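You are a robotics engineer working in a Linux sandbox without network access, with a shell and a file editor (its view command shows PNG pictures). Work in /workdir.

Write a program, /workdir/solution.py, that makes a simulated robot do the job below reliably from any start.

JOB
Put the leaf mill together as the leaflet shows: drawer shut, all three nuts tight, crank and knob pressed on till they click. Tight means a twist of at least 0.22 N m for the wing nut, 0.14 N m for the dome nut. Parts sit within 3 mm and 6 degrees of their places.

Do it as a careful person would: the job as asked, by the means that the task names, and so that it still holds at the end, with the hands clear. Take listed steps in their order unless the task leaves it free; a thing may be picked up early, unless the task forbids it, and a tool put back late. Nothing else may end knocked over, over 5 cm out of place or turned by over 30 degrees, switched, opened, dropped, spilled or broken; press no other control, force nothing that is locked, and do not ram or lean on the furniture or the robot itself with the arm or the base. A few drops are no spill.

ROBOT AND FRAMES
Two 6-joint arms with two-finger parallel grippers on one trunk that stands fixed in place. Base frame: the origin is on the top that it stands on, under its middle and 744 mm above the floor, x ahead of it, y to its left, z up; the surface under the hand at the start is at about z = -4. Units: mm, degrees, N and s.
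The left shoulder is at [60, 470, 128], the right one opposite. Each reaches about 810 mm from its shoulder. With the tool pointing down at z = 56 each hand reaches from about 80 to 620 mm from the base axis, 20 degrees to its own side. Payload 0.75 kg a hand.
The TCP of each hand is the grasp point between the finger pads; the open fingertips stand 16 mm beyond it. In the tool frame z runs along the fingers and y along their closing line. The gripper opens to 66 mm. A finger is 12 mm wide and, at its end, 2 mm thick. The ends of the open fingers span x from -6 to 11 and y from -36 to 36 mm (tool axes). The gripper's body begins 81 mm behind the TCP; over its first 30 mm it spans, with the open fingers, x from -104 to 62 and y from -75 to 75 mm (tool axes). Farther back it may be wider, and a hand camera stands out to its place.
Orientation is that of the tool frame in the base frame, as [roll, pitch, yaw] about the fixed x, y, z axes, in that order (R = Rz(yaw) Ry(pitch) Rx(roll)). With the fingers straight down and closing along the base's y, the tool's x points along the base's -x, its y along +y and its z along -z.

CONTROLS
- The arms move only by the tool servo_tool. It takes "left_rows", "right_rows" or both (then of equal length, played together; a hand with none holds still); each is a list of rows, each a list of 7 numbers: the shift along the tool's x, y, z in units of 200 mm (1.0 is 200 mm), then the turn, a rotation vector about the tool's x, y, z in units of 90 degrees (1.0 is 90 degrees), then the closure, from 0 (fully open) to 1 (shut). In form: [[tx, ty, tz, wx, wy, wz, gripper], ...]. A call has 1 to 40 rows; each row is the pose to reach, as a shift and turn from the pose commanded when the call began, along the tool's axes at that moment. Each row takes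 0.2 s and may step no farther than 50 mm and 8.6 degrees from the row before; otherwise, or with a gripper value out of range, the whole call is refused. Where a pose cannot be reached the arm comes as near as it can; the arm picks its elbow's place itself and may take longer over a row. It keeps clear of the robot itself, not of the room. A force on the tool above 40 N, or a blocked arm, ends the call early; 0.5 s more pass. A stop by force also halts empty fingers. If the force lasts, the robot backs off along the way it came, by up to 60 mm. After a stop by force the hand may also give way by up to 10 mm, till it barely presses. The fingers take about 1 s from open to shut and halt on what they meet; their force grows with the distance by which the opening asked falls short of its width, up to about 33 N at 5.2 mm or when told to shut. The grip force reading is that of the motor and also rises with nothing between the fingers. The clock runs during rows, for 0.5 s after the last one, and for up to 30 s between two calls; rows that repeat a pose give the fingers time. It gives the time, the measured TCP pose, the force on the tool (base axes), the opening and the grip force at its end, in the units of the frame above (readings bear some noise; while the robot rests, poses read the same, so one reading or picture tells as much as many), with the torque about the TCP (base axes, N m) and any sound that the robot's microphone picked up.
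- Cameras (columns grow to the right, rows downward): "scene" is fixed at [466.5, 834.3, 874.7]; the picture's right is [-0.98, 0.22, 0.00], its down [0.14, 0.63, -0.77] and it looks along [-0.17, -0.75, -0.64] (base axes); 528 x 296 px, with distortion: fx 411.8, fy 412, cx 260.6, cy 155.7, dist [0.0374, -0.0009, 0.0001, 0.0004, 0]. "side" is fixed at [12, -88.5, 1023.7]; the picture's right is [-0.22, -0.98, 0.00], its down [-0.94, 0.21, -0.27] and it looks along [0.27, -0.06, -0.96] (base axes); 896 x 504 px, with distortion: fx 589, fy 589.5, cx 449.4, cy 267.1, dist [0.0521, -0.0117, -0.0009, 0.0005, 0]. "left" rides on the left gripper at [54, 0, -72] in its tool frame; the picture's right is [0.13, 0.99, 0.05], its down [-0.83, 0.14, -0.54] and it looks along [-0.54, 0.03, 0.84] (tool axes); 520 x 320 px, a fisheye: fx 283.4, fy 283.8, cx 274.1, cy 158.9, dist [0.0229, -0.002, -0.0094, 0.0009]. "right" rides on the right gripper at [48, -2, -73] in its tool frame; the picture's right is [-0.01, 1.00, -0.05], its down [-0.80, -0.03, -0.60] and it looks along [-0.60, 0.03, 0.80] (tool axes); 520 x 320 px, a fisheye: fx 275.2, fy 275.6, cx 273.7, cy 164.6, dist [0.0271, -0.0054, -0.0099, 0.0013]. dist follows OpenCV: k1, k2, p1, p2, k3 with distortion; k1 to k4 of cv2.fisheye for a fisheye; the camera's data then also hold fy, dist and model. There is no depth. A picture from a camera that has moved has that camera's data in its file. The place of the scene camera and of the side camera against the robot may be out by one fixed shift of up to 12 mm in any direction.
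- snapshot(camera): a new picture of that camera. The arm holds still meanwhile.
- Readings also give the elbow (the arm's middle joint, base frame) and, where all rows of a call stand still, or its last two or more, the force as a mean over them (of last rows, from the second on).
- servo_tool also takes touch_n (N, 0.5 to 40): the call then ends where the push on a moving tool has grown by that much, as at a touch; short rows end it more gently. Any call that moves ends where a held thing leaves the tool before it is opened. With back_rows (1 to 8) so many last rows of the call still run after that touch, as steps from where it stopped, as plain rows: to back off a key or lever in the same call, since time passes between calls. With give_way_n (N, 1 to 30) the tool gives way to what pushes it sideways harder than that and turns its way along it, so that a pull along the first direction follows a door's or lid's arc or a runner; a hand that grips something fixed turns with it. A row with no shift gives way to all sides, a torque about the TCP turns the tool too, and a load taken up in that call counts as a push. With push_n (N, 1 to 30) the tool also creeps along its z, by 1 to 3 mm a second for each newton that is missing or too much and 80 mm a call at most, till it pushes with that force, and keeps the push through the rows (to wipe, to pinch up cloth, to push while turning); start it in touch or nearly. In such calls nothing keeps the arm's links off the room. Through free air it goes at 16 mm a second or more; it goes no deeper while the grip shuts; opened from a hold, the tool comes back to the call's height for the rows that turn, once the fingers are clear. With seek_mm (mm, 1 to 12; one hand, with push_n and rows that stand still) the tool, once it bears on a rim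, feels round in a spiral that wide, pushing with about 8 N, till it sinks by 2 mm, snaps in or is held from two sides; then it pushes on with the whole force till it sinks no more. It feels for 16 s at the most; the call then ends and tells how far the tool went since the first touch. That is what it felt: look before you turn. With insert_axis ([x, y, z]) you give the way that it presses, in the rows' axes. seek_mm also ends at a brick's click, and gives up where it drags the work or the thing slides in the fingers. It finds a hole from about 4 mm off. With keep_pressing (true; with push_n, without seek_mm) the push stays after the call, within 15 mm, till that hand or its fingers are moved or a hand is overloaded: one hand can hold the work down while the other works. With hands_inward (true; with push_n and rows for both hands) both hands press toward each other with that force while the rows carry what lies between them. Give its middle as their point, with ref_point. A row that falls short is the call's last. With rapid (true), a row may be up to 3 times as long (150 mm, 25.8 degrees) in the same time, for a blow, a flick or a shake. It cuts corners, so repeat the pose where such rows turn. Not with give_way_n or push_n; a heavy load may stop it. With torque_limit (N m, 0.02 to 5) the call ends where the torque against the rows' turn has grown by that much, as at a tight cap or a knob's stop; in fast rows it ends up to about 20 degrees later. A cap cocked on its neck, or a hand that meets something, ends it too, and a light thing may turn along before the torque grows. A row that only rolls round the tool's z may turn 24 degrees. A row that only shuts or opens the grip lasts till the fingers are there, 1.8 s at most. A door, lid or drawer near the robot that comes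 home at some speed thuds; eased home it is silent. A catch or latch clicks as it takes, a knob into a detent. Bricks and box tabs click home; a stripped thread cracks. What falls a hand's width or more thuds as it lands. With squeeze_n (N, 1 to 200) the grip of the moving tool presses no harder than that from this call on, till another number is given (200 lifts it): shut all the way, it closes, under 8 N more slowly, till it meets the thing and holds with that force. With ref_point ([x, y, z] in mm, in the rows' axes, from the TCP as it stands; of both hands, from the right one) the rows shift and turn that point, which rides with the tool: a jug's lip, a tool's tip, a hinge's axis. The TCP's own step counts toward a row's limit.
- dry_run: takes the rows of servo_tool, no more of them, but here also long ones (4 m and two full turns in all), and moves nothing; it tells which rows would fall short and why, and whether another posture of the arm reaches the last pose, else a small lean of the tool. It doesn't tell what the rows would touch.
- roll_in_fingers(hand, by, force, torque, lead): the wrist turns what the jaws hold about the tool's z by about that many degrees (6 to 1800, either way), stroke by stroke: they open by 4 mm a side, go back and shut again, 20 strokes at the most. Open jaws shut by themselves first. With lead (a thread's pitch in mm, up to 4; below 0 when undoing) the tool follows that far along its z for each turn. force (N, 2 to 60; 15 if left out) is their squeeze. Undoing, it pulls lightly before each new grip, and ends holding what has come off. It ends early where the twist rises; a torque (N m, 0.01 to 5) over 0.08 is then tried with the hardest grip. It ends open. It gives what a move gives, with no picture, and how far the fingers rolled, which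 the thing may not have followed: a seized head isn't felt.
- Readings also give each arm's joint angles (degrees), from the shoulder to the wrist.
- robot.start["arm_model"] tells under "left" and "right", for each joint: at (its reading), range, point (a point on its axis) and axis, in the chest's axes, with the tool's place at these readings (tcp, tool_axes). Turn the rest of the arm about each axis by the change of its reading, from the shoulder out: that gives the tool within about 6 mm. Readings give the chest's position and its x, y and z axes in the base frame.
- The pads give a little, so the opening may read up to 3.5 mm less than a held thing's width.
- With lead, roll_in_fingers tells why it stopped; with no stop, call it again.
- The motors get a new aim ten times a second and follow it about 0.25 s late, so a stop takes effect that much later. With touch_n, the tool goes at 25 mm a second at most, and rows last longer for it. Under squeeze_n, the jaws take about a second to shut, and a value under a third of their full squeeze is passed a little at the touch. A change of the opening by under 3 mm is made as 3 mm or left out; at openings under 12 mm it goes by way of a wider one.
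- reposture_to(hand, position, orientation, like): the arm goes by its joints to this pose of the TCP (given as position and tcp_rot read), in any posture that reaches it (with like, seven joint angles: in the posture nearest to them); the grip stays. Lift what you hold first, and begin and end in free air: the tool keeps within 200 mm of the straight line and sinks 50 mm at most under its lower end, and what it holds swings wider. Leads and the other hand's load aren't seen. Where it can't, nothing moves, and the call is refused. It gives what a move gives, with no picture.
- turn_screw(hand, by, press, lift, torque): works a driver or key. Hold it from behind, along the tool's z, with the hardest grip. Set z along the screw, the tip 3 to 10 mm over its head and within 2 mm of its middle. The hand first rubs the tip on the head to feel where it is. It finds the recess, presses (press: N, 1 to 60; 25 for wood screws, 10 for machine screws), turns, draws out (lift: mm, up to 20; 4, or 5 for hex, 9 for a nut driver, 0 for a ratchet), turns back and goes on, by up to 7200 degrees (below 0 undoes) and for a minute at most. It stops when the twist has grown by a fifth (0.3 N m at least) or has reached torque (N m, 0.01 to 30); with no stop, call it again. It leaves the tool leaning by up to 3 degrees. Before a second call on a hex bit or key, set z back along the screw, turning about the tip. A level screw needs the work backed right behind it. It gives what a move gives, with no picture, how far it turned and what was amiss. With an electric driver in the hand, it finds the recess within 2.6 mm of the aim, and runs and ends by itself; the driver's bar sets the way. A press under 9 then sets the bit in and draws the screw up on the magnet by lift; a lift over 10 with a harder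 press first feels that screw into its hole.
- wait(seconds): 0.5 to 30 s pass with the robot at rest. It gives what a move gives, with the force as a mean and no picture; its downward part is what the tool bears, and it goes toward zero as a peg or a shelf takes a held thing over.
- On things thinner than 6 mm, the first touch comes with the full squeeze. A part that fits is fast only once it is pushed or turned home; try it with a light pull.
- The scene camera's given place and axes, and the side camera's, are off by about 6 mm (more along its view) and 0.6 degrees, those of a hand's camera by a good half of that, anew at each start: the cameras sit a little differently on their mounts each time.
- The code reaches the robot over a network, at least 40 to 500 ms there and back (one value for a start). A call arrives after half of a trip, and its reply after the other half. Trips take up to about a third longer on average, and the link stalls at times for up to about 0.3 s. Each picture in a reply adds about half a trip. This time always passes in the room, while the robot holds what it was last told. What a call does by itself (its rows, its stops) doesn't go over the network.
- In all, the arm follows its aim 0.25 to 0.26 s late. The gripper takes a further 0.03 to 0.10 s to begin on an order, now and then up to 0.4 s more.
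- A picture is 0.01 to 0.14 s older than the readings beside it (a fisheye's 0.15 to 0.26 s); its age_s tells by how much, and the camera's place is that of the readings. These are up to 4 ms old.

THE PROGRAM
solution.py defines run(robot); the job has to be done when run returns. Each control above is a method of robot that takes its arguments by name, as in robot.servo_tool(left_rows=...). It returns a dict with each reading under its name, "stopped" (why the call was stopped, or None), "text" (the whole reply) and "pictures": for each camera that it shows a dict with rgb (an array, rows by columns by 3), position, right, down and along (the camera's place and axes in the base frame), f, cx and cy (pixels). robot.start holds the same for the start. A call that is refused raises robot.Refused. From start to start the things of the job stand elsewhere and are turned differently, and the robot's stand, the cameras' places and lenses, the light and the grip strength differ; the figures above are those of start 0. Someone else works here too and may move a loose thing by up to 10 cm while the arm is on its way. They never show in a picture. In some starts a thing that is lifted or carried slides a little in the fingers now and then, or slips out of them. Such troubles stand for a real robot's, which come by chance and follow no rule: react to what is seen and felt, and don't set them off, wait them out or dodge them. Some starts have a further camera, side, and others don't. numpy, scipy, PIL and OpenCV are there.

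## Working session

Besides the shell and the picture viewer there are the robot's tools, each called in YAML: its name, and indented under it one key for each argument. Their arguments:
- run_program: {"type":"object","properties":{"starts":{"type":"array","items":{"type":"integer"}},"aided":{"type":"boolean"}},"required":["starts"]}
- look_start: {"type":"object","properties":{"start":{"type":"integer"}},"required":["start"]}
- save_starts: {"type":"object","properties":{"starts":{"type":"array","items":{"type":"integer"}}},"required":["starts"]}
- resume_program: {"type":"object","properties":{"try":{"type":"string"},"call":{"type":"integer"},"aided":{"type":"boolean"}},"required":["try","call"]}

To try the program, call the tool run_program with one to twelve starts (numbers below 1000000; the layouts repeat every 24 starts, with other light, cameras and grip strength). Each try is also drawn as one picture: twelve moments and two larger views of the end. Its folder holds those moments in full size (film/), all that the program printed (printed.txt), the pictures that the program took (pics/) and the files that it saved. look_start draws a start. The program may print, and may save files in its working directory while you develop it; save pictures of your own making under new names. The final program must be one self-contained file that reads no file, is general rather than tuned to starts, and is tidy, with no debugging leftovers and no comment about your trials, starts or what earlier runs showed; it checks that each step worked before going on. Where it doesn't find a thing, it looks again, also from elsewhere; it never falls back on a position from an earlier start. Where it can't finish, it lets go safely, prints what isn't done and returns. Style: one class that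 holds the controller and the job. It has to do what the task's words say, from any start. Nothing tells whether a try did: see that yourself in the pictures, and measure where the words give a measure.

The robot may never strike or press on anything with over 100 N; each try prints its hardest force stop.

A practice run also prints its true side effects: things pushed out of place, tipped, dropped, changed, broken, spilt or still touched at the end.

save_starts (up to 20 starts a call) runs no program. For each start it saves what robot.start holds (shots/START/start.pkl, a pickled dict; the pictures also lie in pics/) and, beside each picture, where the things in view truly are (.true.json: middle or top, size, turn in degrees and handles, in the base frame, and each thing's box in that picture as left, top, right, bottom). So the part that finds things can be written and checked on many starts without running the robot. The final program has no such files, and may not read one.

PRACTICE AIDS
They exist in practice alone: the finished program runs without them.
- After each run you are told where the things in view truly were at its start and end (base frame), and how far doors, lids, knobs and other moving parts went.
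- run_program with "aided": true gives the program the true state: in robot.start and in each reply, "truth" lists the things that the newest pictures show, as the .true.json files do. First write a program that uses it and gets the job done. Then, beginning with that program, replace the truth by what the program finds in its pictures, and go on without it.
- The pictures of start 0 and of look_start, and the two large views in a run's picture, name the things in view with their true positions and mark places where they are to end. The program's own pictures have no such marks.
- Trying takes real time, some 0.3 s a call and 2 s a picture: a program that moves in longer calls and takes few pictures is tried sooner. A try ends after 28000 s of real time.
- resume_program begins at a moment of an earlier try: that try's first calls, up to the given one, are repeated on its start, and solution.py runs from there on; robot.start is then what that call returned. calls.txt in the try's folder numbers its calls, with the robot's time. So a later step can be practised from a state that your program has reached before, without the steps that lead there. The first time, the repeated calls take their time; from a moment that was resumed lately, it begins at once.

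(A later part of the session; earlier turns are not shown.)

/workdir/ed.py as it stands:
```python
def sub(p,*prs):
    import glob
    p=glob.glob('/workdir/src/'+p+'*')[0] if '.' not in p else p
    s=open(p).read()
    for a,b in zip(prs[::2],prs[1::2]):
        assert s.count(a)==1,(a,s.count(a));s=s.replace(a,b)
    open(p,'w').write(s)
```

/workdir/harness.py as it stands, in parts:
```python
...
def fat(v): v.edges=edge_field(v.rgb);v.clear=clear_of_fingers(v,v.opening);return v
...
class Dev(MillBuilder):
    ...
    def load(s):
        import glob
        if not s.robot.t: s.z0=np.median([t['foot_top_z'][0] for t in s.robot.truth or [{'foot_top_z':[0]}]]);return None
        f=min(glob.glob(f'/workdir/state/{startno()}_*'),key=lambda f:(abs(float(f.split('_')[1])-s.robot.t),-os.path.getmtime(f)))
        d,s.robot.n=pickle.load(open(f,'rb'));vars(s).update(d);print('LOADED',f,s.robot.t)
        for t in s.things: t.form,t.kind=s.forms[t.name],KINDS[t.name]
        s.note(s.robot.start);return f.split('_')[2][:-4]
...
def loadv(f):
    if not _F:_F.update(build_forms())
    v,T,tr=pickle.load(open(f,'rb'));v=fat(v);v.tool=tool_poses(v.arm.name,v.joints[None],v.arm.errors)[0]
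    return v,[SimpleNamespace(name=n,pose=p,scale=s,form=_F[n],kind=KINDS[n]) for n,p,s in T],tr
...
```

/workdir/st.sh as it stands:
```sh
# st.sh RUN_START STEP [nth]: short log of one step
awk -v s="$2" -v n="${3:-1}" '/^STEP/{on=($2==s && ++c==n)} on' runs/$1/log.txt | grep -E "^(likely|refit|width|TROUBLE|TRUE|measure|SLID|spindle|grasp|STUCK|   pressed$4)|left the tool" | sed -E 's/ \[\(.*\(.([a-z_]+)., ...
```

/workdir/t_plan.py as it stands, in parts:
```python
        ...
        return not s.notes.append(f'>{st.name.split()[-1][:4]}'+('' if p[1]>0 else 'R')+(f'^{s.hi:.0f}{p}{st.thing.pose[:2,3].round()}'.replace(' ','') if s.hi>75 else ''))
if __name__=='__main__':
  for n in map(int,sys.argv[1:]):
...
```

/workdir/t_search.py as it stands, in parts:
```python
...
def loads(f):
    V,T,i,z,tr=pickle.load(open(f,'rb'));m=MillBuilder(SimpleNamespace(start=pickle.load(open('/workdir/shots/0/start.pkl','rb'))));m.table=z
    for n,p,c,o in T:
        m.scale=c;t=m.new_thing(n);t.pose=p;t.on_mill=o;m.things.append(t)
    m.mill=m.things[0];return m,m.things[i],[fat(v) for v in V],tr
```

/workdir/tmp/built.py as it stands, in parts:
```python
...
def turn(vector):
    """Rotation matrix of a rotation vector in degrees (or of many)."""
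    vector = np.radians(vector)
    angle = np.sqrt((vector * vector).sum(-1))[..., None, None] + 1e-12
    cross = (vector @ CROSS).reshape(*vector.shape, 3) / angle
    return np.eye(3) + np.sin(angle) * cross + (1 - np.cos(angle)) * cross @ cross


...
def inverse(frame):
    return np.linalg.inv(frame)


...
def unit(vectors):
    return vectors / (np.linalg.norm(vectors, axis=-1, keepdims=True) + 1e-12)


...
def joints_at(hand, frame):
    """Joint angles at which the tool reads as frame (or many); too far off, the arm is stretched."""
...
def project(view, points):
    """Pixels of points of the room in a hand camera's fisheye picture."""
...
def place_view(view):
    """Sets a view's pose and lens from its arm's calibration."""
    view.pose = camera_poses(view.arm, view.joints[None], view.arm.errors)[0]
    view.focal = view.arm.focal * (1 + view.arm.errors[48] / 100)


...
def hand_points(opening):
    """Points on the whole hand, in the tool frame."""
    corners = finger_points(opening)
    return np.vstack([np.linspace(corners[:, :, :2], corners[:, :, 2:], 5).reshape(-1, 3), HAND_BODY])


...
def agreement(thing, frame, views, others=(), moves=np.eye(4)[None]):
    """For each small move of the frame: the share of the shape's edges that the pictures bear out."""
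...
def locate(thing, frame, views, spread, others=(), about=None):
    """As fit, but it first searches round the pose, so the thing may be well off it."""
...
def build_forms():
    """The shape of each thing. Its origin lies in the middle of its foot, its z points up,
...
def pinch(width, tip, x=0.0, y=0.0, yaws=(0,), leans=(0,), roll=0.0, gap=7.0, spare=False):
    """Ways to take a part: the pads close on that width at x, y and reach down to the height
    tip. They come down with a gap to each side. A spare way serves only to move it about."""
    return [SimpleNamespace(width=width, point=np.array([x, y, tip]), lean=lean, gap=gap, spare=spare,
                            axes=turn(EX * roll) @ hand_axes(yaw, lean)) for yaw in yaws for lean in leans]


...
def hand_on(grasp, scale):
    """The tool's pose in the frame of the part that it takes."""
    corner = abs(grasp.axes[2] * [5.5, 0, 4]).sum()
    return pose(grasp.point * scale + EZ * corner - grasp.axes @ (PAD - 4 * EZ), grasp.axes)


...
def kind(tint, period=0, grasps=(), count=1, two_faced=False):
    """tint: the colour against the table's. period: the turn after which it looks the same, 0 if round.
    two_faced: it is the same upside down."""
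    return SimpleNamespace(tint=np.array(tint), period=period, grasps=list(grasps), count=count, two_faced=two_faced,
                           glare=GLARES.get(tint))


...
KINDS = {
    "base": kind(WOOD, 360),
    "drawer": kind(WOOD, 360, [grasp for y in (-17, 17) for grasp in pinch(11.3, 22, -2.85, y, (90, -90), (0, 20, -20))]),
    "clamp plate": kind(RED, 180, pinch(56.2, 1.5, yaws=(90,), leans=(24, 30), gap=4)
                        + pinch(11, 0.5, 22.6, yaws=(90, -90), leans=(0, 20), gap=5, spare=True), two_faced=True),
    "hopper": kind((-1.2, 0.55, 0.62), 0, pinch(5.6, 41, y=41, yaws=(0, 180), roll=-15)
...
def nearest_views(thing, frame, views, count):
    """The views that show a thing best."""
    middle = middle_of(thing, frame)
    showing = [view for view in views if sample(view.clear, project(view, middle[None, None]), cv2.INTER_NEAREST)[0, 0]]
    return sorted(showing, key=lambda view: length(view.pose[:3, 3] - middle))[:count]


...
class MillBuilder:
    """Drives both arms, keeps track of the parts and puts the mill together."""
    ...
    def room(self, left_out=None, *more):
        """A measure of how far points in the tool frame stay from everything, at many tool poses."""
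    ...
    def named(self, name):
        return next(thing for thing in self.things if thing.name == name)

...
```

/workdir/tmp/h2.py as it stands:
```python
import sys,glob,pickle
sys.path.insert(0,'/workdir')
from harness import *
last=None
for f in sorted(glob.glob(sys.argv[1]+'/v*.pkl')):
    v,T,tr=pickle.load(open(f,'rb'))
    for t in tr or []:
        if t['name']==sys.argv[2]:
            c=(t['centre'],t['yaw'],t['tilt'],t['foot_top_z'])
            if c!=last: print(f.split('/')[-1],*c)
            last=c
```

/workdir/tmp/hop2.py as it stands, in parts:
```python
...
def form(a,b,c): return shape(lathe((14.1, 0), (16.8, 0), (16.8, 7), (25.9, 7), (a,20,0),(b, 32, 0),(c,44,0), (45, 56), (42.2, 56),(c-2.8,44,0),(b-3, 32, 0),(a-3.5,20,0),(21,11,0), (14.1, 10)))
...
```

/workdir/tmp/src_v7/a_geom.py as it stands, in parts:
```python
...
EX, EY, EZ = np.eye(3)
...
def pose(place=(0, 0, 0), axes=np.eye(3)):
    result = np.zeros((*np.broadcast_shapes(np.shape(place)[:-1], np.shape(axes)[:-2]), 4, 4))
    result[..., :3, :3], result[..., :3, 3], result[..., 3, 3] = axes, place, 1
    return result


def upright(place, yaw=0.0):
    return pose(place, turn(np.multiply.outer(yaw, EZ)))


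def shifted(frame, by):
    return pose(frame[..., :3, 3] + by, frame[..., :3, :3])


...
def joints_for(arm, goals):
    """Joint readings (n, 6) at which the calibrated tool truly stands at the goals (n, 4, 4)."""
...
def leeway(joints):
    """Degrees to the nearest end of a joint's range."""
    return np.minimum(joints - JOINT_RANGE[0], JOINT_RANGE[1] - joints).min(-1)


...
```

View /workdir/tmp/a.png

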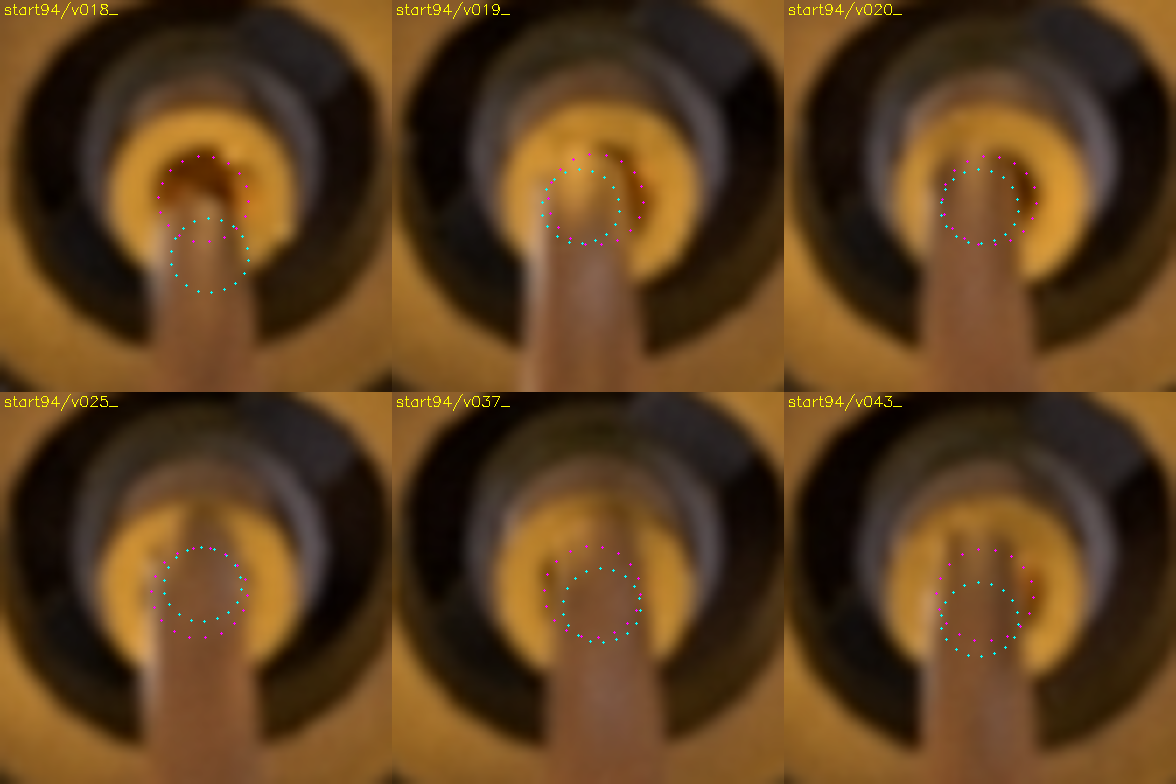

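```bash
cd /workdir && python - <<'E'
from ed import sub
sub('z3','''        arm, aside = self.right, np.eye(4)
        across, swivel = unit(np.cross(way, EY)), 0.7 * (arm.load.name == "clamp plate")
''','''        arm, name, aside = self.right, self.right.load.name, np.eye(4)
        across = unit(np.cross(way, EZ if name == "drawer" else arm.tool[:3, 1]))  # where its place is least sure
        stretch, swivel = 2 * (name in ("drawer", "spindle")), 0.7 * (name == "clamp plate")
''','''                offset = turn(way * 137.5 * tries) @ across * [1, 1 + 2 * abs(way[0]), 1] @ frame[:3, :3]
''','''                offset = turn(way * 137.5 * tries) @ across
                offset = (offset + stretch * across * (offset @ across)) @ frame[:3, :3]
''','if arm.load.name == "spindle" and SPINDLE','if name == "spindle" and SPINDLE','if arm.load.name == "hopper":','if name == "hopper":')
E
cat t_lie.py | head -40; sed -n 1,30p t_search.py; ls runs/052_start94/search*; sed -n 62,128p src/e_parts.py
```

```text
from t_plan import *
import collections
R=collections.defaultdict(list)
for n in map(int,sys.argv[1:]):
    import t_plan;t_plan.rng=rng=np.random.default_rng(n);m=Fake(n)
    for st in m.steps:
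        t=st.thing;p0=t.pose;m.cur=''
        for r in resting_poses(t) if t.name in os.environ.get('ONLY',t.name) else []:
            if r[2,2]>.99: continue
            for k in range(300):
                t.pose=upright((*(p0[:2,3]+(m.mill.pose-p0)[:2,3]*rng.uniform(0,.6)+rng.normal(size=2)*30),m.table),rng.uniform(0,360))@r
                if m.room(t)(t.pose,t.form.skin*t.scale)>4: break
            m.notes=[];t0=time.process_time();t.tried=[]
            with contextlib.redirect_stdout(open(f'tmp/lie.txt','w')):
                try: m.prepare(st);o=str(sum(x[0]=='>' for x in m.notes))
                except Trouble as e: o='X'+str(sum(x[0]=='>' for x in m.notes))+('' if 'brought' in str(e) else str(e)[-12:]);m.right.load=m.left.load=None;o+=str([m.in_mill(t.pose)[:2].round(),int(m.room(t)(t.pose,t.form.skin*t.scale,99)),*[[i for i,g in enumerate(t.kind.grasps) if m.choose_grasp(a,t,t.pose,grasps=[g])] for a in m.arms]]).replace(' ','').replace('array','')
            dt=time.process_time()-t0
            key=t.name,str(r[2,:3].round(1));R[key].append(o+''.join({x for x in m.notes if x[0]!='>' and 'hit' not in x})+(f'({dt:.0f}s)' if dt>8 else ''))
            print(t.name,round(arccos(r[2,2])),R[key][-1],round(dt),file=open(f'tmp/lie{n}.log','a'))
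        t.pose=m.seat(st.y,st.z,FRONT*(st.name=='drawer'));t.on_mill=True
for k,v in R.items(): print(*k,*v)
from harness import *
F=build_forms()
import lib; lib.build_forms=lambda:F
def loads(f):
    V,T,i,z,tr=pickle.load(open(f,'rb'));m=MillBuilder(SimpleNamespace(start=pickle.load(open('/workdir/shots/0/start.pkl','rb'))));m.table=z
    for n,p,c,o in T:
        m.scale=c;t=m.new_thing(n);t.pose=p;t.on_mill=o;m.things.append(t)
    m.mill=m.things[0];return m,m.things[i],[fat(v) for v in V],tr
runs/052_start94/search055.pkl
runs/052_start94/search056.pkl
def pinch(width, tip, x=0.0, y=0.0, yaws=(0,), leans=(0,), roll=0.0, gap=7.0, spare=False):
    """Ways to take a part: the pads close on that width at x, y and reach down to the height
    tip. They come down with a gap to each side. A spare way serves only to move it about."""
    return [SimpleNamespace(width=width, point=np.array([x, y, tip]), lean=lean, gap=gap, spare=spare,
                            axes=turn(EX * roll) @ hand_axes(yaw, lean)) for yaw in yaws for lean in leans]


def round_pinch(width, tip, yaws=(0,), gap=7.0):
    """From above, or aslant where something is in the way."""
    return pinch(width, tip, yaws=yaws, gap=gap) + pinch(width, tip, yaws=yaws, leans=(-20, 20, 35), gap=5, spare=True)


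def righting_pinch(width, low, high, lean=45, yaws=(0,)):
    """Steep ways between two heights, to stand up a part that has fallen on its side or on its head."""
    return [grasp for angle, tip in ((lean, low), (90, (low + high) / 2 - 5.5), (135, high - 13.4), (180, high - 8))
            for side in (1, -1) for grasp in pinch(width, tip, -1.5 * side, 0, yaws, (angle * side,), gap=5, spare=True)]


def face_pinch(low, high, x=1.0, y=0.0, sides=(1,)):
    """Ways to take a part that has fallen on its side by its top and its bottom."""
    return [grasp for side, roll in product(sides, (90, -90))
            for grasp in pinch(high - low, (low + high) / 2, -side * x, y, (0,), (90 * side,), roll, 5, True)]


def tipping_pinch(width, low, high, y):
    """Ways to turn a long flat part back over, from its back or from its edge."""
    return pinch(width, high - 14, y=y, yaws=(90, -90), leans=(120, 135, -120, -135), gap=5, spare=True) + face_pinch(
        low, high, 4, y, (1, -1))


def hand_on(grasp, scale):
    """The tool's pose in the frame of the part that it takes."""
    corner = abs(grasp.axes[2] * [5.5, 0, 4]).sum()
    return pose(grasp.point * scale + EZ * corner - grasp.axes @ (PAD - 4 * EZ), grasp.axes)


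def fingertips(yaw, lean=0.0):
    """The tool's pose with the middle between the fingertips at the origin."""
    return pose(axes=hand_axes(yaw, lean)) @ pose(-PAD)


def kind(tint, period=0, grasps=(), count=1, two_faced=False):
    """tint: the colour against the table's. period: the turn after which it looks the same, 0 if round.
    two_faced: it is the same upside down."""
    return SimpleNamespace(tint=np.array(tint), period=period, grasps=list(grasps), count=count, two_faced=two_faced,
                           glare=GLARES.get(tint))


BRASS, RED, STEEL, WOOD = (-0.5, 0.15, 0.75), (-0.37, 0.6, -0.13), (-0.35, -0.03, -0.04), (-0.36, 0.17, 0.2)
GLARES = {BRASS: (0.3, -0.08, 0.1), RED: (0.3, -0.08, 0.1), STEEL: (0.4, -0.1, -0.25)}
BAR_END = pinch(23.2, 11, y=-38, yaws=(90,), leans=(0, 20), gap=5, spare=True)
KINDS = {
    "base": kind(WOOD, 360),
    "drawer": kind(WOOD, 360, [grasp for y in (-17, 17) for grasp in pinch(11.3, 22, -2.85, y, (90, -90), (0, 20, -20))]),
    "clamp plate": kind(RED, 180, pinch(56.2, 1.5, yaws=(90,), leans=(24, 30), gap=4)
                        + pinch(11, 0.5, 22.6, yaws=(90, -90), leans=(0, 20), gap=5, spare=True), two_faced=True),
    "hopper": kind((-1.2, 0.55, 0.62), 0, pinch(5.6, 41, y=41, yaws=(0, 180), roll=-15)
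                   + pinch(5.6, 40, y=41.5, yaws=(0, 180), leans=(35, -35), roll=-15, spare=True)
                   + pinch(33.6, -5, leans=(120, -120), gap=5, spare=True)),
    "peg block": kind(WOOD, 90),
    "bearing bar": kind(RED, 180, round_pinch(23.2, 5, (90,)) + BAR_END + tipping_pinch(23.2, 8, 15.3, 16)),
    "crank": kind((-0.46, -0.11, -0.2), 360, round_pinch(20.8, 2.5, (90, -90))
                  + pinch(14, 2.5, y=-40, yaws=(90, -90), spare=True) + tipping_pinch(14, 0, 10.9, -40)),
    "ring burr": kind((-0.8, -0.02, -0.04), 0, pinch(54, 14, leans=(26, 31, 36), gap=5)
                      + pinch(7.5, 14, y=23.3, yaws=(0, 180), leans=(0, -15), gap=5, spare=True) + righting_pinch(54, 7, 20)),
    "cone burr": kind(STEEL, 0, pinch(18.6, 17.5, leans=(26, 32))
                      + pinch(18.6, 18, leans=(0, -15), spare=True) + righting_pinch(18.6, 18, 25, 62)),
```

```bash
cd /workdir && cat > tmp/lie94.py <<'E'
import sys;sys.path.insert(0,'/workdir')
from t_search import *
import glob
m,t,V,tr=loads('runs/052_start94/search056.pkl')
f=sorted(glob.glob('runs/052_start94/v0*_pre.pkl'));f=[x for x in f if loadv(x)[1][0].name=='spindle'][-1]
v,T,_=loadv(f);t.pose=T[0].pose;m.right.errors=v.arm.errors;arm=m.right
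print(t.pose.round(2), m.named('peg block').pose[:3,3])
cl=m.room(t)
for g in t.kind.grasps:
    frames=t.pose@upright((0,0,0),np.arange(0,360,15));tools=frames@hand_on(g,t.scale);pts=hand_points(g.width+2*g.gap)
    h=tools[:,2,:3]@pts.T+tools[:,2,3:]-m.table
    i=np.argmin(tools[:,2,2]);lo,hi=joints_for(arm,[tools[i],shifted(tools[i],EZ*45)])
    print(g.lean,g.point,'tcp',tools[i,:3,3].round(),'z',tools[i,:3,2].round(2),'lee',leeway(lo).round(),leeway(hi).round(),'h',h[i].min().round(1),'room',[cl(shifted(tools[i],EZ*z),pts,9).round() for z in (0,10,25,45,100,200)],lo.round())
E
python tmp/lie94.py; grep -n "def resting_poses" -A22 src/*.py | cut -d- -f3- | head -60; grep -n "def joints_for" -B1 -A32 src/a_geom.py | cut -d- -f2-
```

```text
[[  -0.09   -0.8     0.6   504.01]
 [   0.07    0.59    0.8  -448.99]
 [  -0.99    0.12   -0.      2.13]
 [   0.      0.      0.      1.  ]] [ 525.92 -322.37   -3.24]
0 [ 0.  0. 85.] tcp [ 562. -370.    6.] z [-0.6 -0.8  0. ] lee -27.0 -28.0 h -58.1 room [np.float64(-123.0), np.float64(-118.0), np.float64(-111.0), np.float64(-104.0), np.float64(-104.0), np.float64(-79.0)] [ 23.  90.  11. -76. 149.  99.]
45 [-3.6  0.  68. ] tcp [ 555. -383.   11.] z [-0.49 -0.52 -0.7 ] lee -15.0 -15.0 h 0.6 room [np.float64(-99.0), np.float64(-94.0), np.float64(-93.0), np.float64(-88.0), np.float64(-77.0), np.float64(-29.0)] [ 18.  77.  11. -30. 132. -54.]
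-45 [ 3.6  0.  68. ] tcp [ 551. -387.   16.] z [-0.49 -0.52 -0.7 ] lee -15.0 -15.0 h -0.1 room [np.float64(-50.0), np.float64(-50.0), np.float64(-50.0), np.float64(-50.0), np.float64(-35.0), np.float64(9.0)] [ 18.  76.  11. -31. 132. 126.]
90 [-1.  0. 67.] tcp [ 550. -391.   14.] z [-0.09  0.07 -0.99] lee 27.0 30.0 h 0.5 room [np.float64(-21.0), np.float64(-19.0), np.float64(-17.0), np.float64(-13.0), np.float64(-0.0), np.float64(9.0)] [  8.  39.  73.   2.  75. -52.]
90 [-1.  0. 45.] tcp [ 537. -408.   14.] z [-0.09  0.07 -0.99] lee 30.0 33.0 h 0.6 room [np.float64(-7.0), np.float64(-4.0), np.float64(-0.0), np.float64(4.0), np.float64(9.0), np.float64(9.0)] [  6.  36.  78.   1.  73. -54.]
90 [-1.  0. 89.] tcp [ 562. -374.   14.] z [-0.09  0.07 -0.99] lee 24.0 27.0 h 0.5 room [np.float64(-35.0), np.float64(-34.0), np.float64(-30.0), np.float64(-26.0), np.float64(-13.0), np.float64(9.0)] [ 10.  42.  68.   2.  77. -51.]
src/f_find.py:95:def resting_poses(thing):
    """The unlike ways in which a thing can lie on a level face at height 0."""
    hull = ConvexHull(thing.form.points)
    downs, corners = hull.equations[:, :3], hull.points[hull.vertices]
    if not thing.kind.period:
        downs = np.c_[length(downs[:, :2]), 0 * downs[:, 1], downs[:, 2]]
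    downs = unit(np.unique(np.vstack([-EZ, downs]).round(3), axis=0))
    depths = (corners @ downs.T).max(0)
    heights, kept = depths - downs @ thing.form.middle, []
    for i in np.argsort(heights):
        twins = downs[i] * [[1, 1, 1], [-1, -1, 1]][:1 + (thing.kind.period == 180)]
        tipped = turn(8 * unit(np.cross(downs[i], np.random.default_rng(0).normal(size=(100, 3))))) @ downs[i]
        steady = heights[i] < min(45, ((corners - thing.form.middle) @ tipped.T).max(0).min())
        if steady and not (thing.kind.two_faced and downs[i, 2] > 0.9) and all((twins @ downs[k]).max() < 0.96 for k in kept):
            kept.append(i)
    return [resting(thing, Rotation.align_vectors([-EZ], [downs[i]])[0].as_matrix()) for i in kept]


def resting(thing, axes=np.eye(3)):
    """The pose of a thing that lies turned like this on a level face, with its middle over the origin."""
    middle = axes @ thing.form.middle
    return pose(-thing.scale * np.append(middle[:2], (thing.form.points @ axes[2]).min()), axes)


145:def joints_for(arm, goals):
    """Joint readings (n, 6) at which the calibrated tool truly stands at the goals (n, 4, 4)."""
    joints = joints_at(arm.name, np.array(goals))
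    for _ in range(3):
        read = tool_poses(arm.name, joints, 0 * arm.errors) @ inverse(tool_poses(arm.name, joints, arm.errors)) @ goals
        joints = joints_at(arm.name, read)
    return joints


def joint_torques(hand, joints, force, at):
    """The torques (N m) with which a point of the tool exerts a force."""
    points = tool_poses(hand, joints + np.eye(7, 6) * 0.01, 0 * ERROR_SPREAD)[:, :3] @ np.append(at, 1)
    return (points[:6] - points[6]) @ force / np.radians(10)


def joint_lag(joints, way):
    """Degrees by which weight and friction keep the joints from their aims, as they turn this way."""
    _, lift, elbow, roll, bend, _ = np.radians(joints)
    fore = np.sin(lift + elbow) + 0.25 * np.sin(lift + elbow + bend * np.cos(roll))
    whole = fore + 1.3 * np.sin(lift + 0.2)
    return way * [0.14, 0.1 + 0.39 * whole, 0.38, 0.15, 0.19, 0.15] - [0, 0.59 * whole, 0.42 * fore, 0, 0, 0]


def leeway(joints):
    """Degrees to the nearest end of a joint's range."""
    return np.minimum(joints - JOINT_RANGE[0], JOINT_RANGE[1] - joints).min(-1)


def within_reach(arm, tools):
    """Tool poses, drawn in where the elbow would be stretched and tilted where the wrist is overbent."""
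    for _ in range(25):
        joints = joints_for(arm, tools)
        far, bent = joints[:, 2:3] < JOINT_RANGE[0, 2] + 2, joints[:, 4:5] > JOINT_RANGE[1, 4] - 2
```

```bash
cd /workdir && python - <<'E'
from ed import sub
sub('e_','''                    + [grasp for tip in (67, 45, 89) for grasp in pinch(7, tip, -1, leans=(90,), gap=5, spare=True)])}''','''                    + [grasp for tip, side in product((67, 45, 89), (1, -1))
                       for grasp in pinch(7, tip, -side, leans=(90 * side,), gap=5, spare=True)])}''')
E
python tmp/lie94.py | tail -6 | sed 's/np.float64//g' | cut -c1-150; bash st.sh 050_start90 flanged | grep -v ^grasp | head -40; python tmp/h2.py runs/050_start90 'flanged bush'; ls runs/050_start90/search*
```

```text
90 [-1.  0. 67.] tcp [ 550. -391.   14.] z [-0.09  0.07 -0.99] lee 27.0 30.0 h 0.5 room [(-21.0), (-19.0), (-17.0), (-13.0), (-0.0), (9.0)] [  8.  39.
-90 [ 1.  0. 67.] tcp [ 544. -396.   15.] z [-0.09  0.07 -0.99] lee 28.0 32.0 h 0.5 room [(9.0), (9.0), (9.0), (9.0), (9.0), (9.0)] [  7.  38.  75.   
90 [-1.  0. 45.] tcp [ 537. -408.   14.] z [-0.09  0.07 -0.99] lee 30.0 33.0 h 0.6 room [(-7.0), (-4.0), (-0.0), (4.0), (9.0), (9.0)] [  6.  36.  78. 
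-90 [ 1.  0. 45.] tcp [ 532. -413.   15.] z [-0.09  0.07 -0.99] lee 31.0 35.0 h 0.6 room [(9.0), (9.0), (9.0), (9.0), (9.0), (9.0)] [  6.  35.  80.   
90 [-1.  0. 89.] tcp [ 562. -374.   14.] z [-0.09  0.07 -0.99] lee 24.0 27.0 h 0.5 room [(-35.0), (-34.0), (-30.0), (-26.0), (-13.0), (9.0)] [ 10.  42
-90 [ 1.  0. 89.] tcp [ 557. -379.   14.] z [-0.09  0.07 -0.99] lee 25.0 28.0 h 0.5 room [(-7.0), (-7.0), (-7.0), (-3.0), (9.0), (9.0)] [  9.  41.  70
spindle 0.34 tip [-0.61 -0.27] moved [-0.7 -0.76]
TRUE spindle [286, -167, 122] -85 0 [53, 190] mill z [ 62.23 206.73]
      2 grasp flanged bush right -inf []
      2 grasp flanged bush right -inf []
      8 grasp flanged bush right -inf []
refit flanged bush 0.57 [-1 -0.76 -0 ]
TROUBLE the hand doesn't get to its place @grip.settle
spindle 0.43 tip [-0.46 0.57] moved [0.15 0.84]
TRUE spindle [286, -167, 122] -85 0 [53, 190] mill z [ 62.23 206.73]
      2 grasp flanged bush right -inf []
      2 grasp flanged bush right -inf []
      8 grasp flanged bush right -inf []
refit flanged bush 0.35 [ 0.73 0.26 -0 ]
width flanged bush 24.8 21.6
TROUBLE the flanged bush isn't where it was @take.grip
likely flanged bush [ 179 -397]0 [ 274 -277]73
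likely flanged bush [ 176 -397]0 [ 184 -434]90
refit flanged bush 0.42 [2.89 0.08 0 ]
spindle 0.47 tip [-0.03 0.36] moved [ 0.43 -0.21]
TRUE spindle [286, -167, 122] -85 0 [53, 190] mill z [ 62.23 206.73]
      2 grasp flanged bush right -inf []
      2 grasp flanged bush right -inf []
      8 grasp flanged bush right -inf []
refit flanged bush 0.4 [0.56 0.96 0 ]
width flanged bush 23.8 21.6
TROUBLE the flanged bush isn't between the fingers @take.grip
spindle 0.51 tip [0.37 0.67] moved [0.4 0.32]
TRUE spindle [286, -167, 122] -85 0 [53, 190] mill z [ 62.23 206.73]
      2 grasp flanged bush right -inf []
      2 grasp flanged bush right -inf []
      8 grasp flanged bush right -inf []
refit flanged bush 0.47 [-5.29 -1.22 0 ]
width flanged bush 24.9 21.6
TROUBLE the flanged bush isn't where it was @take.grip
likely flanged bush [ 177 -396]0 [ 376 -334]52
likely flanged bush [ 177 -396]0 [ 252 -468]180
refit flanged bush 0.37 [ 0.29 -0.22 0 ]
spindle 0.46 tip [-0.18 0.39] moved [-0.56 -0.29]
TRUE spindle [286, -167, 122] -85 0 [53, 190] mill z [ 62.23 206.73]
      2 grasp flanged bush right -inf []
v001_pre.pkl [246.0, -306.0, 1.0] -121.0 0 [-6.0, 7.0]
runs/050_start90/search002.pkl
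runs/050_start90/search003.pkl
runs/050_start90/search105.pkl
runs/050_start90/search106.pkl
runs/050_start90/search116.pkl
runs/050_start90/search117.pkl
runs/050_start90/search127.pkl
runs/050_start90/search128.pkl
runs/050_start90/search132.pkl
runs/050_start90/search136.pkl
runs/050_start90/search137.pkl
runs/050_start90/search147.pkl
runs/050_start90/search148.pkl
runs/050_start90/search152.pkl
```

```bash
cd /workdir && grep "^likely" runs/050_start90/log.txt | head -22 | cut -c1-70; cat > tmp/b90.py <<'E'
import sys;sys.path.insert(0,'/workdir')
from t_search import *
m,t,V,tr=loads('runs/050_start90/search105.pkl');m2,t2,V2,_=loads('runs/050_start90/search106.pkl')
ims=[]
for v in V[:4]+V2[:2]:
    im=v.rgb.copy()
    for c,col in (([246,-306,0],(255,0,255)),([178,-397,0],(0,255,255))):
        p=project(v,np.array([c],float))[0];cv2.circle(im,tuple(int(q) for q in p),22,col,1)
    ims.append(im)
cv2.imwrite('tmp/a.png',np.vstack([np.hstack(ims[i:i+3]) for i in (0,3)])[...,::-1])
v,T,tr=loadv('runs/050_start90/v001_pre.pkl');print([(x['name'],x['centre']) for x in tr])
print([(x['name'],x['centre']) for x in loads('runs/050_start90/search105.pkl')[3]])
E
python tmp/b90.py | sed 's/\.0//g'
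```

```text
likely drawer [150. -26.]0 [227. -13.]0
likely clamp plate [ 416. -114.]0 [ 461. -109.]0
likely hopper [443.  91.]0
likely peg block [ 440. -476.]0 [323. 383.]0
likely bearing bar [ 291. -365.]0 [ 249. -306.]0
likely crank [ 405. -333.]0 [  93. -570.]0
likely ring burr [  76. -332.]0 [333. 380.]0
likely cone burr [300. 190.]0 [196. 144.]0
likely spacer [196. 144.]0 [172.  65.]0
likely spacer [172.  65.]0 [  59. -166.]0
likely knob [ 257. -491.]0 [ 413. -112.]0
likely nylon collar [ 212. -298.]0 [ 252. -307.]0
likely dome nut [ 253. -307.]0 [ 181. -398.]0
likely foot bearing [  59. -166.]0 [ 179. -394.]0
likely flanged bush [ 180. -397.]0 [367.  54.]0
likely wing nut [ 160. -229.]0 [368.  54.]0
likely wing nut [368.  54.]0 [ 405. -191.]0
likely nylon collar [ 180. -350.]0 [ 492. -196.]140
likely nylon collar [ 180. -350.]0 [ 150. -342.]0
likely flanged bush [ 179. -397.]0 [ 274. -277.]73
likely flanged bush [ 176. -397.]0 [ 184. -434.]90
likely flanged bush [ 177. -396.]0 [ 376. -334.]52
[('powder drawer', [170, -21, 15]), ('foot bearing', [52, -165, 5]), ('spindle', [434, -476, 66]), ('cone burr', [294, 191, 6]), ('ring burr', [70, -332, 7]), ('spacer', [166, 66, 7]), ('spacer', [190, 144, 7]), ('clamp plate', [410, -113, 9]), ('copper hopper', [437, 91, 20]), ('bearing bar', [285, -364, 1]), ('flanged bush', [246, -306, 1]), ('nylon collar', [174, -350, -1]), ('wing nut', [361, 55, 3]), ('wing nut', [154, -229, 3]), ('crank', [374, -359, 8]), ('dome nut', [171, -397, 3])]
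[('powder drawer', [268, -164, 26]), ('foot bearing', [286, -167, 60]), ('spindle', [286, -167, 122]), ('cone burr', [286, -167, 84]), ('ring burr', [286, -167, 75]), ('spacer', [278, -236, 75]), ('spacer', [294, -98, 75]), ('clamp plate', [286, -166, 92]), ('copper hopper', [286, -167, 116]), ('bearing bar', [287, -167, 142]), ('flanged bush', [246, -306, 1]), ('nylon collar', [174, -350, -1]), ('wing nut', [294, -98, 106]), ('wing nut', [278, -236, 106]), ('crank', [374, -359, 8]), ('dome nut', [171, -397, 3])]
```

View /workdir/tmp/a.png

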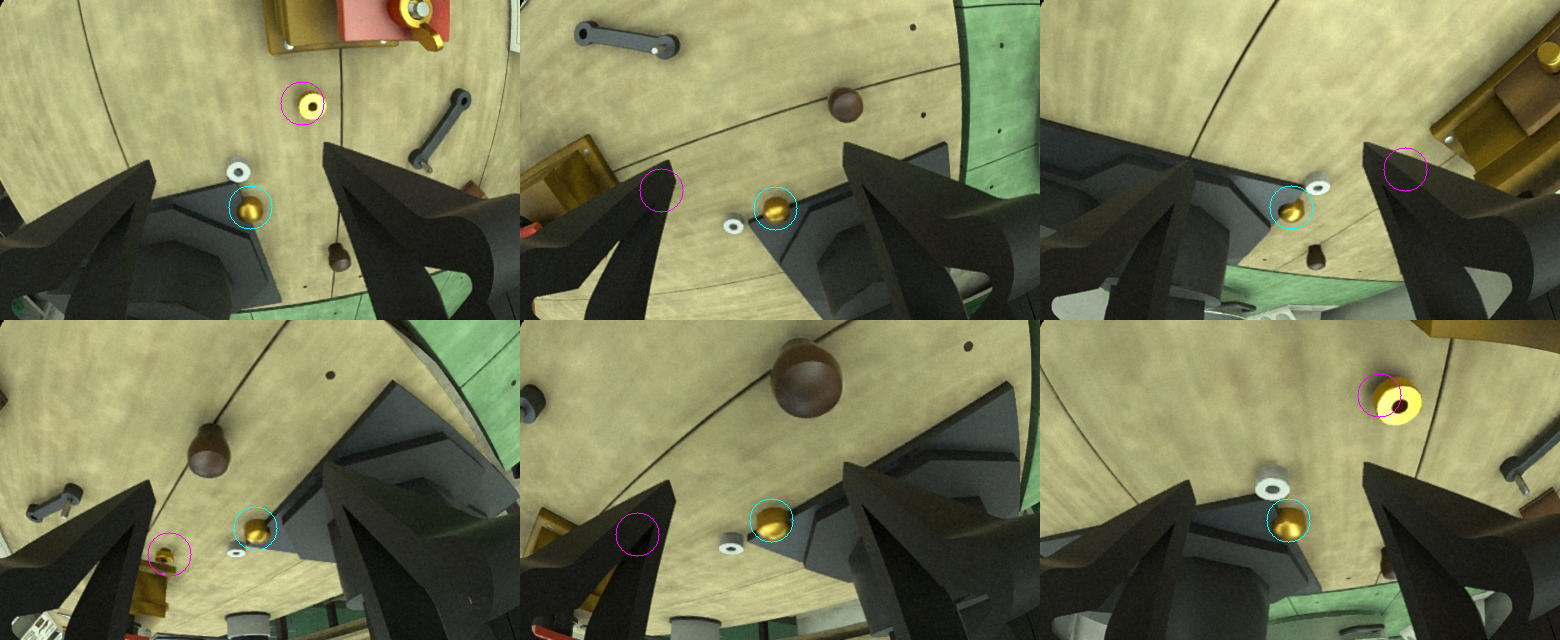

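```bash
cd /workdir && sed -n 129,140p src/e_parts.py | cut -c1-110; cat t_find.py; head -24 src/a_geom.py; grep -n "def nearest_views" -A8 src/f_find.py; ls runs/050_start90/pics | head -5; ls runs/050_start90/pics | wc -l; python - <<'E'
import json,glob
f=sorted(glob.glob('runs/050_start90/pics/*.json'))[8];print(f,json.load(open(f)))
E
head -3 runs/050_start90/calls.txt | cut -c1-200
```

```text
    "spacer": kind((-0.9, -0.06, -0.16), 0, round_pinch(17.2, 14) + righting_pinch(17.2, 8, 19) + face_pinch(0
                   2, two_faced=True),
    "knob": kind((-0.75, 0.12, -0.14), 0, round_pinch(27.4, 16, (90,)) + righting_pinch(27.4, 15, 31)),
    "nylon collar": kind((0.35, -0.08, -0.2), 0, round_pinch(21.2, 3) + righting_pinch(21.2, 1, 10.6) + face_p
                         two_faced=True),
    "dome nut": kind(BRASS, 0, round_pinch(25.8, 3) + righting_pinch(25.8, 1, 14)),
    "foot bearing": kind(BRASS, 0, round_pinch(16.8, 14, gap=5) + righting_pinch(16.8, 6, 18) + face_pinch(0, 
    "flanged bush": kind(BRASS, 0, round_pinch(22.8, 7.5) + righting_pinch(22.8, 5, 13.6) + face_pinch(0, 14.3
    "wing nut": kind(BRASS, 180, round_pinch(15.8, 3, (90,)) + righting_pinch(37, 8.5, 19.5, yaws=(0, 14, -14)
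                     + pinch(15.8, -1, yaws=(90,), leans=(135, 180), gap=5, spare=True) + face_pinch(0, 11.4)
                     + pinch(15.8, -1, yaws=(90,), leans=(50, -50), gap=5, spare=True) + righting_pinch(15.8, 
    "spindle": kind((0.05, -0.06, -0.17), 0, pinch(7, 85) + pinch(7, 68, -3.6, leans=(45,)) + pinch(7, 68, 3.6
from harness import *
import io,contextlib
F=build_forms()
for s in sys.argv[1:]:
    m=MillBuilder.__new__(MillBuilder);m.forms=F;m.scale=1;m.things=[]
    m.arms,m.table,m.views,T=pickle.load(open(f'data/survey{s}.pkl','rb'));[fat(v) for v in m.views]
    t0=time.process_time();o=io.StringIO()
    with contextlib.redirect_stdout(o): m.chart_things(m.views)
    L=['/'.join(x.split()[-1].replace('0.','') for x in l.split('[')[:2]) for l in o.getvalue().split('\n') if l.startswith('likely')];bad=[]
    for t in T:
        n=NM.get(t['name'],t['name'])
        if not m.named(n): continue
        d=min(length(apply(x.pose,{'drawer':[28,0,0],'crank':[0,-39,0]}.get(n,[0,0,0]))[:2]-t['centre'][:2]) for x in m.things if x.name==n)
        if d>14:bad.append((n,round(d)))
    p=m.mill.pose[:3,3]
    print(s,'%.0fs %.3f'%(time.process_time()-t0,m.scale),bad or '',flush=True)
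    if 0: pickle.dump([(t.name,t.pose,t.scale) for t in m.things],open(f'data/things{s}.pkl','wb'))
"""Puts the leaf mill together as its leaflet shows."""
from contextlib import suppress
from itertools import islice, product
from types import SimpleNamespace

import cv2
import numpy as np
from scipy.fft import fft2, ifft2
from scipy.ndimage import binary_erosion
from scipy.spatial import ConvexHull, cKDTree
from scipy.spatial.transform import Rotation

# ---------------------------------------------------------------- poses

EX, EY, EZ = np.eye(3)
CROSS = np.array([np.cross(np.eye(3), axis).ravel() for axis in np.eye(3)])


def turn(vector):
    """Rotation matrix of a rotation vector in degrees (or of many)."""
    vector = np.radians(vector)
    angle = np.sqrt((vector * vector).sum(-1))[..., None, None] + 1e-12
    cross = (vector @ CROSS).reshape(*vector.shape, 3) / angle
    return np.eye(3) + np.sin(angle) * cross + (1 - np.cos(angle)) * cross @ cross
138:def nearest_views(thing, frame, views, count):
139-    """The views that show a thing best."""
140-    middle = middle_of(thing, frame)
141-    showing = [view for view in views if sample(view.clear, project(view, middle[None, None]), cv2.INTER_NEAREST)[0, 0]]
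142-    return sorted(showing, key=lambda view: length(view.pose[:3, 3] - middle))[:count]
143-
144-
145-def tints(rgb, view):
146-    """Colours against the table's in that view: brightness, redness and yellowness, as logarithms."""
000_left.json
000_left.png
000_right.json
000_right.png
000_scene.json
624
runs/050_start90/pics/014_left.json {'position': [240.3, 171.0, 281.7], 'right': [0.3634, -0.9213, -0.1387], 'down': [-0.871, -0.3888, 0.3004], 'along': [-0.3307, 0.0116, -0.9437], 'f': 259.8, 'cx': 245.6, 'cy': 155.2, 'fy': 260.2, 'dist': [0.0224, -0.0038, -0.0099, 0.0004], 'model': 'fisheye', 'age_s': 0.185}
1 3.2 s servo_tool
2 7.4 s servo_tool
3 7.5 s snapshot
```

```bash
cd /workdir && python - <<'E'
from ed import sub
sub('a_','from scipy.spatial import Conv','from scipy.optimize import linear_sum_assignment\nfrom scipy.spatial import Conv')
sub('z2','''    def in_peg_block(self):''','''    def tell_apart(self, things, views):
        """Deals out their places among parts that look much alike, as the views bear them out best."""
        def tried(thing, other):
            near, turned = nearest_views(other, other.pose, views, 4), np.arange(0, thing.kind.period or 1, 10)
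            frame = max(other.pose @ upright((0, 0, 0), turned), key=lambda frame: agreement(thing, frame, near)[0])
            frame, _ = locate(thing, frame, near, [3, 3, 0, 0, 0, 8 * bool(thing.kind.period)])
            return agreement(thing, frame, near)[0] + 0.03 * (thing is other), frame

        fits = [[tried(thing, other) for other in things] for thing in things]
        self.fits = np.array([[share for share, _ in row] for row in fits]) #D
        for number, place in zip(*linear_sum_assignment([[-share for share, _ in row] for row in fits])):
            if place != number:
                print("SWAP", things[number].name, things[place].name) #D
                things[number].pose = fits[number][place][1]

    def in_peg_block(self):''','''            thing.scale = self.scale
        self.plate_rest''','''            thing.scale = self.scale
        self.tell_apart([thing for thing in self.things if thing.form.radius < 25 and thing.form.top < 40], views)
        self.plate_rest''')
E
cat > t_apart.py <<'E'
from harness import *
import glob,json,re
F=build_forms()
import lib; lib.build_forms=lambda:F
def found(d):
    s=d.split('start')[1];g=re.search(r'SAVED found call (\d+) ([\d.]+)',open(d+'/log.txt').read())
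    m=MillBuilder.__new__(MillBuilder);vars(m).update(pickle.load(open(f'state/{s}_{g[2]}_found.pkl','rb'))[0]);m.forms=F
    for t in m.things: t.form,t.kind=F[t.name],KINDS[t.name]
    n=sum('snapshot' in l for l in open(d+'/calls.txt').readlines()[:int(g[1])]) if os.path.exists(d+'/calls.txt') else 0
    V=[]
    for f in sorted(glob.glob(d+'/pics/*t.json'),key=lambda f:int(f.split('/')[-1].split('_')[0]))[2:2+n]:
        p=json.load(open(f));arm=m.left if 'left' in f else m.right
        v=SimpleNamespace(arm=arm,joints=joints_at(arm.name,pose(p['position'],np.transpose([p['right'],p['down'],p['along']]))@inverse(arm.mount)),rgb=cv2.imread(f[:-4]+'png')[...,::-1].copy(),dist=p['dist'],middle=np.array([p['cx'],p['cy']]),opening=66)
        place_view(v);V.append(fat(v))
    return m,V
if __name__=='__main__':
  for d in sys.argv[1:]:
    try: m,V=found(d)
    except Exception as e: print(d,'-',repr(e)[:40]);continue
    if not V: continue
    T=[t for t in m.things if t.form.radius<25 and t.form.top<40];t0=time.process_time();m.tell_apart(T,V);M=m.fits;D=np.diag(M)
    G=D[:,None]+D-M-M.T+9*np.array([[a.name==b.name for a in T] for b in T]);i,j=np.unravel_index(G.argmin(),G.shape)
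    print(d[-2:],len(V),len(T),'%.0fs'%(time.process_time()-t0),'least own',T[D.argmin()].name,D.min().round(2),'margin',G.min().round(2),T[i].name,T[j].name,flush=True)
E
python t_apart.py runs/050_start9? runs/046_start* runs/045_start* 2>&1 | tail -32
```

```text
SWAP dome nut flanged bush
SWAP flanged bush dome nut
90 51 10 10s least own nylon collar 0.42 margin -0.47 dome nut flanged bush
91 51 10 10s least own wing nut 0.54 margin 0.31 spacer foot bearing
93 51 10 10s least own wing nut 0.56 margin 0.35 spacer foot bearing
94 51 10 10s least own wing nut 0.57 margin 0.29 spacer foot bearing
95 51 10 9s least own wing nut 0.52 margin 0.33 foot bearing spacer
63 51 10 9s least own wing nut 0.55 margin 0.37 spacer foot bearing
64 51 10 10s least own wing nut 0.59 margin 0.4 spacer foot bearing
79 51 10 10s least own wing nut 0.58 margin 0.4 foot bearing spacer
80 51 10 10s least own wing nut 0.5 margin 0.22 spacer foot bearing
81 51 10 9s least own cone burr 0.52 margin 0.46 foot bearing spacer
82 51 10 9s least own wing nut 0.59 margin 0.54 cone burr spacer
85 51 10 10s least own cone burr 0.55 margin 0.56 foot bearing spacer
86 51 10 9s least own wing nut 0.51 margin 0.41 spacer foot bearing
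55 51 10 9s least own wing nut 0.61 margin 0.36 spacer foot bearing
56 51 10 10s least own wing nut 0.47 margin 0.38 foot bearing spacer
57 51 10 10s least own wing nut 0.61 margin 0.36 spacer foot bearing
58 51 10 11s least own wing nut 0.59 margin 0.36 spacer foot bearing
59 51 10 10s least own wing nut 0.52 margin 0.52 spacer foot bearing
60 51 10 10s least own wing nut 0.57 margin 0.44 foot bearing spacer
61 51 10 10s least own wing nut 0.55 margin 0.54 spacer foot bearing
62 51 10 10s least own wing nut 0.58 margin 0.43 spacer foot bearing
```

```bash
cd /workdir && for s in 95 91 93; do echo == $s; awk '/^STEP/{on=($2=="end")} on' runs/050_start$s/log.txt | grep -E "^(top|TRUE dome|TRUE copper|TROUBLE|measure bearing)" | awk '/^top|^TROU|^measure/{printf "\n%s",$0;next}{printf " | %s %s",$4,$5}' | sed -E "s/np.float64//; s/, (0|-78.3), [0-9.]+, [0-9.]+\)//; s/\.0,//g" | cut -c1-110; echo; grep "TRUE foot" runs/050_start$s/log.txt | tail -1; grep ^base runs/050_start$s/log.txt; done
```

```text
== 95

measure bearing bar 0.6 0.6 [  1.7   -1.35 148.9 ] -3.4 tilt 0.0
measure bearing bar 0.54 0.54 [  1.57  -1.39 148.66] 0.6 tilt 0.2
top [ 2.35 -2.67] 3.62 [(('dome nut', 1, (1.0))] | [335 -140 | [337 -143
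top [ 3.47 -2.57] 4.85 [(('dome nut', 1, (1.0))] | [335 -140 | [337 -143
top [ 3.87 -1.7 ] 5.53 [(('dome nut', 1, (1.0))] | [335 -139 | [338 -141
top [ 4.1  -1.38] 5.52 [(('dome nut', 1, (1.0))] | [335 -139 | [338 -141
top [ 5.03 -2.2 ] 7.78 [(('dome nut', 1, (1.0))] | [335 -139 | [339 -142
top [ 6.31 -1.3 ] 10.0 [(('dome nut', 0, (-1.0))] | [336 -139 | [340 -141
top [-0.43 -1.85] 4.45 [(('dome nut', 1, (1.0))] | [336 -139 | [335 -141
top [ 2.49 -1.38] 7.63 [(('dome nut', 0, (-1.0))] | [336 -139 | [336 -141
top [-2.34 -1.6 ] 3.09 [(('dome nut', 0, (1.0))] | [336 -139 | [333 -141
top [ 2.62 -1.9 ] 7.71 [(('dome nut', 1, (1.0))] | [336 -139 | [338 -142
top [ 4.33 -1.91] 8.85 [(('dome nut', 1, (1.0))] | [336 -139 | [338 -142
top [ 4.67 -1.54] 8.49 [(('dome nut', 0, (-1.0))] | [336 -139 | [339 -141
top [-3.31 -1.49] 0.74 [(('dome nut', 0, (1.0))] | [336 -139 | [332 -141
top [ 3.76 -2.17] 8.24 [(('dome nut', 0, (-1.0))] | [336 -139 | [339 -142
top [-3.66 -2.19] 1.12 [(('dome nut', 0, (1.0))] | [335 -139 | [331 -142
TROUBLE the spindle doesn't stand upright [('straighten', 2122)]
measure bearing bar 0.53 0.53 [  3.63  -1.35 148.65] 1.1 tilt 0.2
top [ 0.88 -3.07] 2.03 [(('dome nut', 1, (1.0))] | [335 -140 | [336 -143
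top [ 2.24 -3.02] 2.57 [(('dome nut', 1, (1.0))] | [335 -140 | [336 -143
top [ 2.71 -1.52] 2.76 [(('dome nut', 1, (1.0))] | [335 -139 | [336 -141
top [ 2.89 -1.81] 2.59 [(('dome nut', 1, (1.0))] | [335 -139 | [337 -141
top [ 3.27 -1.69] 3.14 [(('dome nut', 1, (1.0))] | [335 -139 | [337 -142
top [ 4.46 -1.83] 5.05 [(('dome nut', 1, (1.0))] | [336 -139 | [338 -142
top [ 4.44 -1.99] 4.63 [(('dome nut', 1, (1.0))] | [336 -139 | [338 -142
top [ 5.03 -1.91] 4.76 [(('dome nut', 1, (1.0))] | [336 -139 | [339 -142
top [ 5.86 -2.73] 6.15 [(('dome nut', 1, (1.0))] | [336 -140 | [340 -143
top [ 6.29 -1.35] 6.11 [(('dome nut', 0, (-1.0))] | [336 -139 | [340 -141
top [-0.2  -1.34] 0.37 [] | [336 -139 | [335 -141
measure bearing bar 0.55 0.55 [  0.49  -0.37 148.66] -3.0 tilt 0.2

TRUE foot bearing [335.0, -140.0, 66.0] -119.0 0 [54.0, 78.0] mill z [58.44 82.21]
base 0.48661978514840804 [ 337.7  -141.14   -4.5 ] -3.2752532961546494 1.0096431316677141 1.0102651399332567
== 91

measure bearing bar 0.58 0.58 [  2.49  -1.68 148.9 ] -5.0 tilt 0.0
measure bearing bar 0.58 0.59 [  2.44  -1.25 148.72] 0.3 tilt 0.2
top [ 2.93 -3.01] 0.07 [(('dome nut', 1, (1.0))] | [319 -141 | [322 -145
top [ 2.81 -2.58] 1.68 [(('dome nut', 1, (1.0))] | [319 -141 | [322 -145
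top [ 3.49 -2.2 ] 3.24 [(('dome nut', 1, (1.0))] | [319 -141 | [323 -145
top [ 4.76 -2.61] 6.55 [(('dome nut', 1, (1.0))] | [319 -141 | [324 -146
top [ 5.81 -2.57] 10.74 [(('dome nut', 1, (1.0))] | [319 -141 | [325 -146
top [ 7.05 -2.14] 13.35 [(('dome nut', 1, (1.0))] | [319 -141 | [326 -145
top [ 7.91 -1.43] 15.01 [(('dome nut', 0, (-1.0))] | [319 -141 | [327 -144
top [ 0.75 -2.22] 7.43 [(('dome nut', 1, (1.0))] | [319 -141 | [319 -144
top [ 2.12 -1.52] 8.78 [(('dome nut', 0, (-1.0))] | [319 -140 | [320 -144
top [-0.68 -1.24] 5.24 [(('knob', 0, (-1.0))] | [319 -140 | [317 -143
top [-1.   -1.31] 0.99 [] | [319 -140 | [317 -143
measure bearing bar 0.51 0.51 [ -0.74  -0.34 148.73] -2.6 tilt 0.2

TRUE foot bearing [319.0, -142.0, 74.0] -153.0 0 [61.0, 86.0] mill z [58.36 82.27]
base 0.44283282686393766 [ 318.06 -140.99   -0.26] -5.674306455062329 1.0452908922630086 1.048840560808955
== 93

measure bearing bar 0.59 0.59 [  0.91  -0.79 148.9 ] -4.4 tilt 0.0
measure bearing bar 0.52 0.52 [  1.73  -1.38 149.05] 0.7 tilt 0.3
top [ 2.68 -1.99] 3.52 [(('dome nut', 1, (1.0))] | [311 -139 | [313 -142
top [ 4.07 -1.71] 4.82 [(('dome nut', 1, (1.0))] | [311 -139 | [314 -142
top [ 5.28 -1.68] 6.92 [(('dome nut', 1, (1.0))] | [311 -139 | [315 -142
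top [5.54 0.08] 7.98 [(('dome nut', 0, (-1.0))] | [311 -138 | [316 -141
top [-0.55 -0.33] 2.56 [(('knob', 0, (-1.0))] | [311 -138 | [311 -140
top [-0.69 -0.52] 0.34 [] | [311 -138 | [311 -140
measure bearing bar 0.53 0.53 [ -0.49   0.1  149.05] -1.3 tilt 0.3

TRUE foot bearing [311.0, -140.0, 66.0] -142.0 0 [55.0, 78.0] mill z [58.19 82.52]
base 0.4774612689089064 [ 315.32 -139.85    0.53] -4.664411988026931 0.9452528795400134 0.9454739938847201
```

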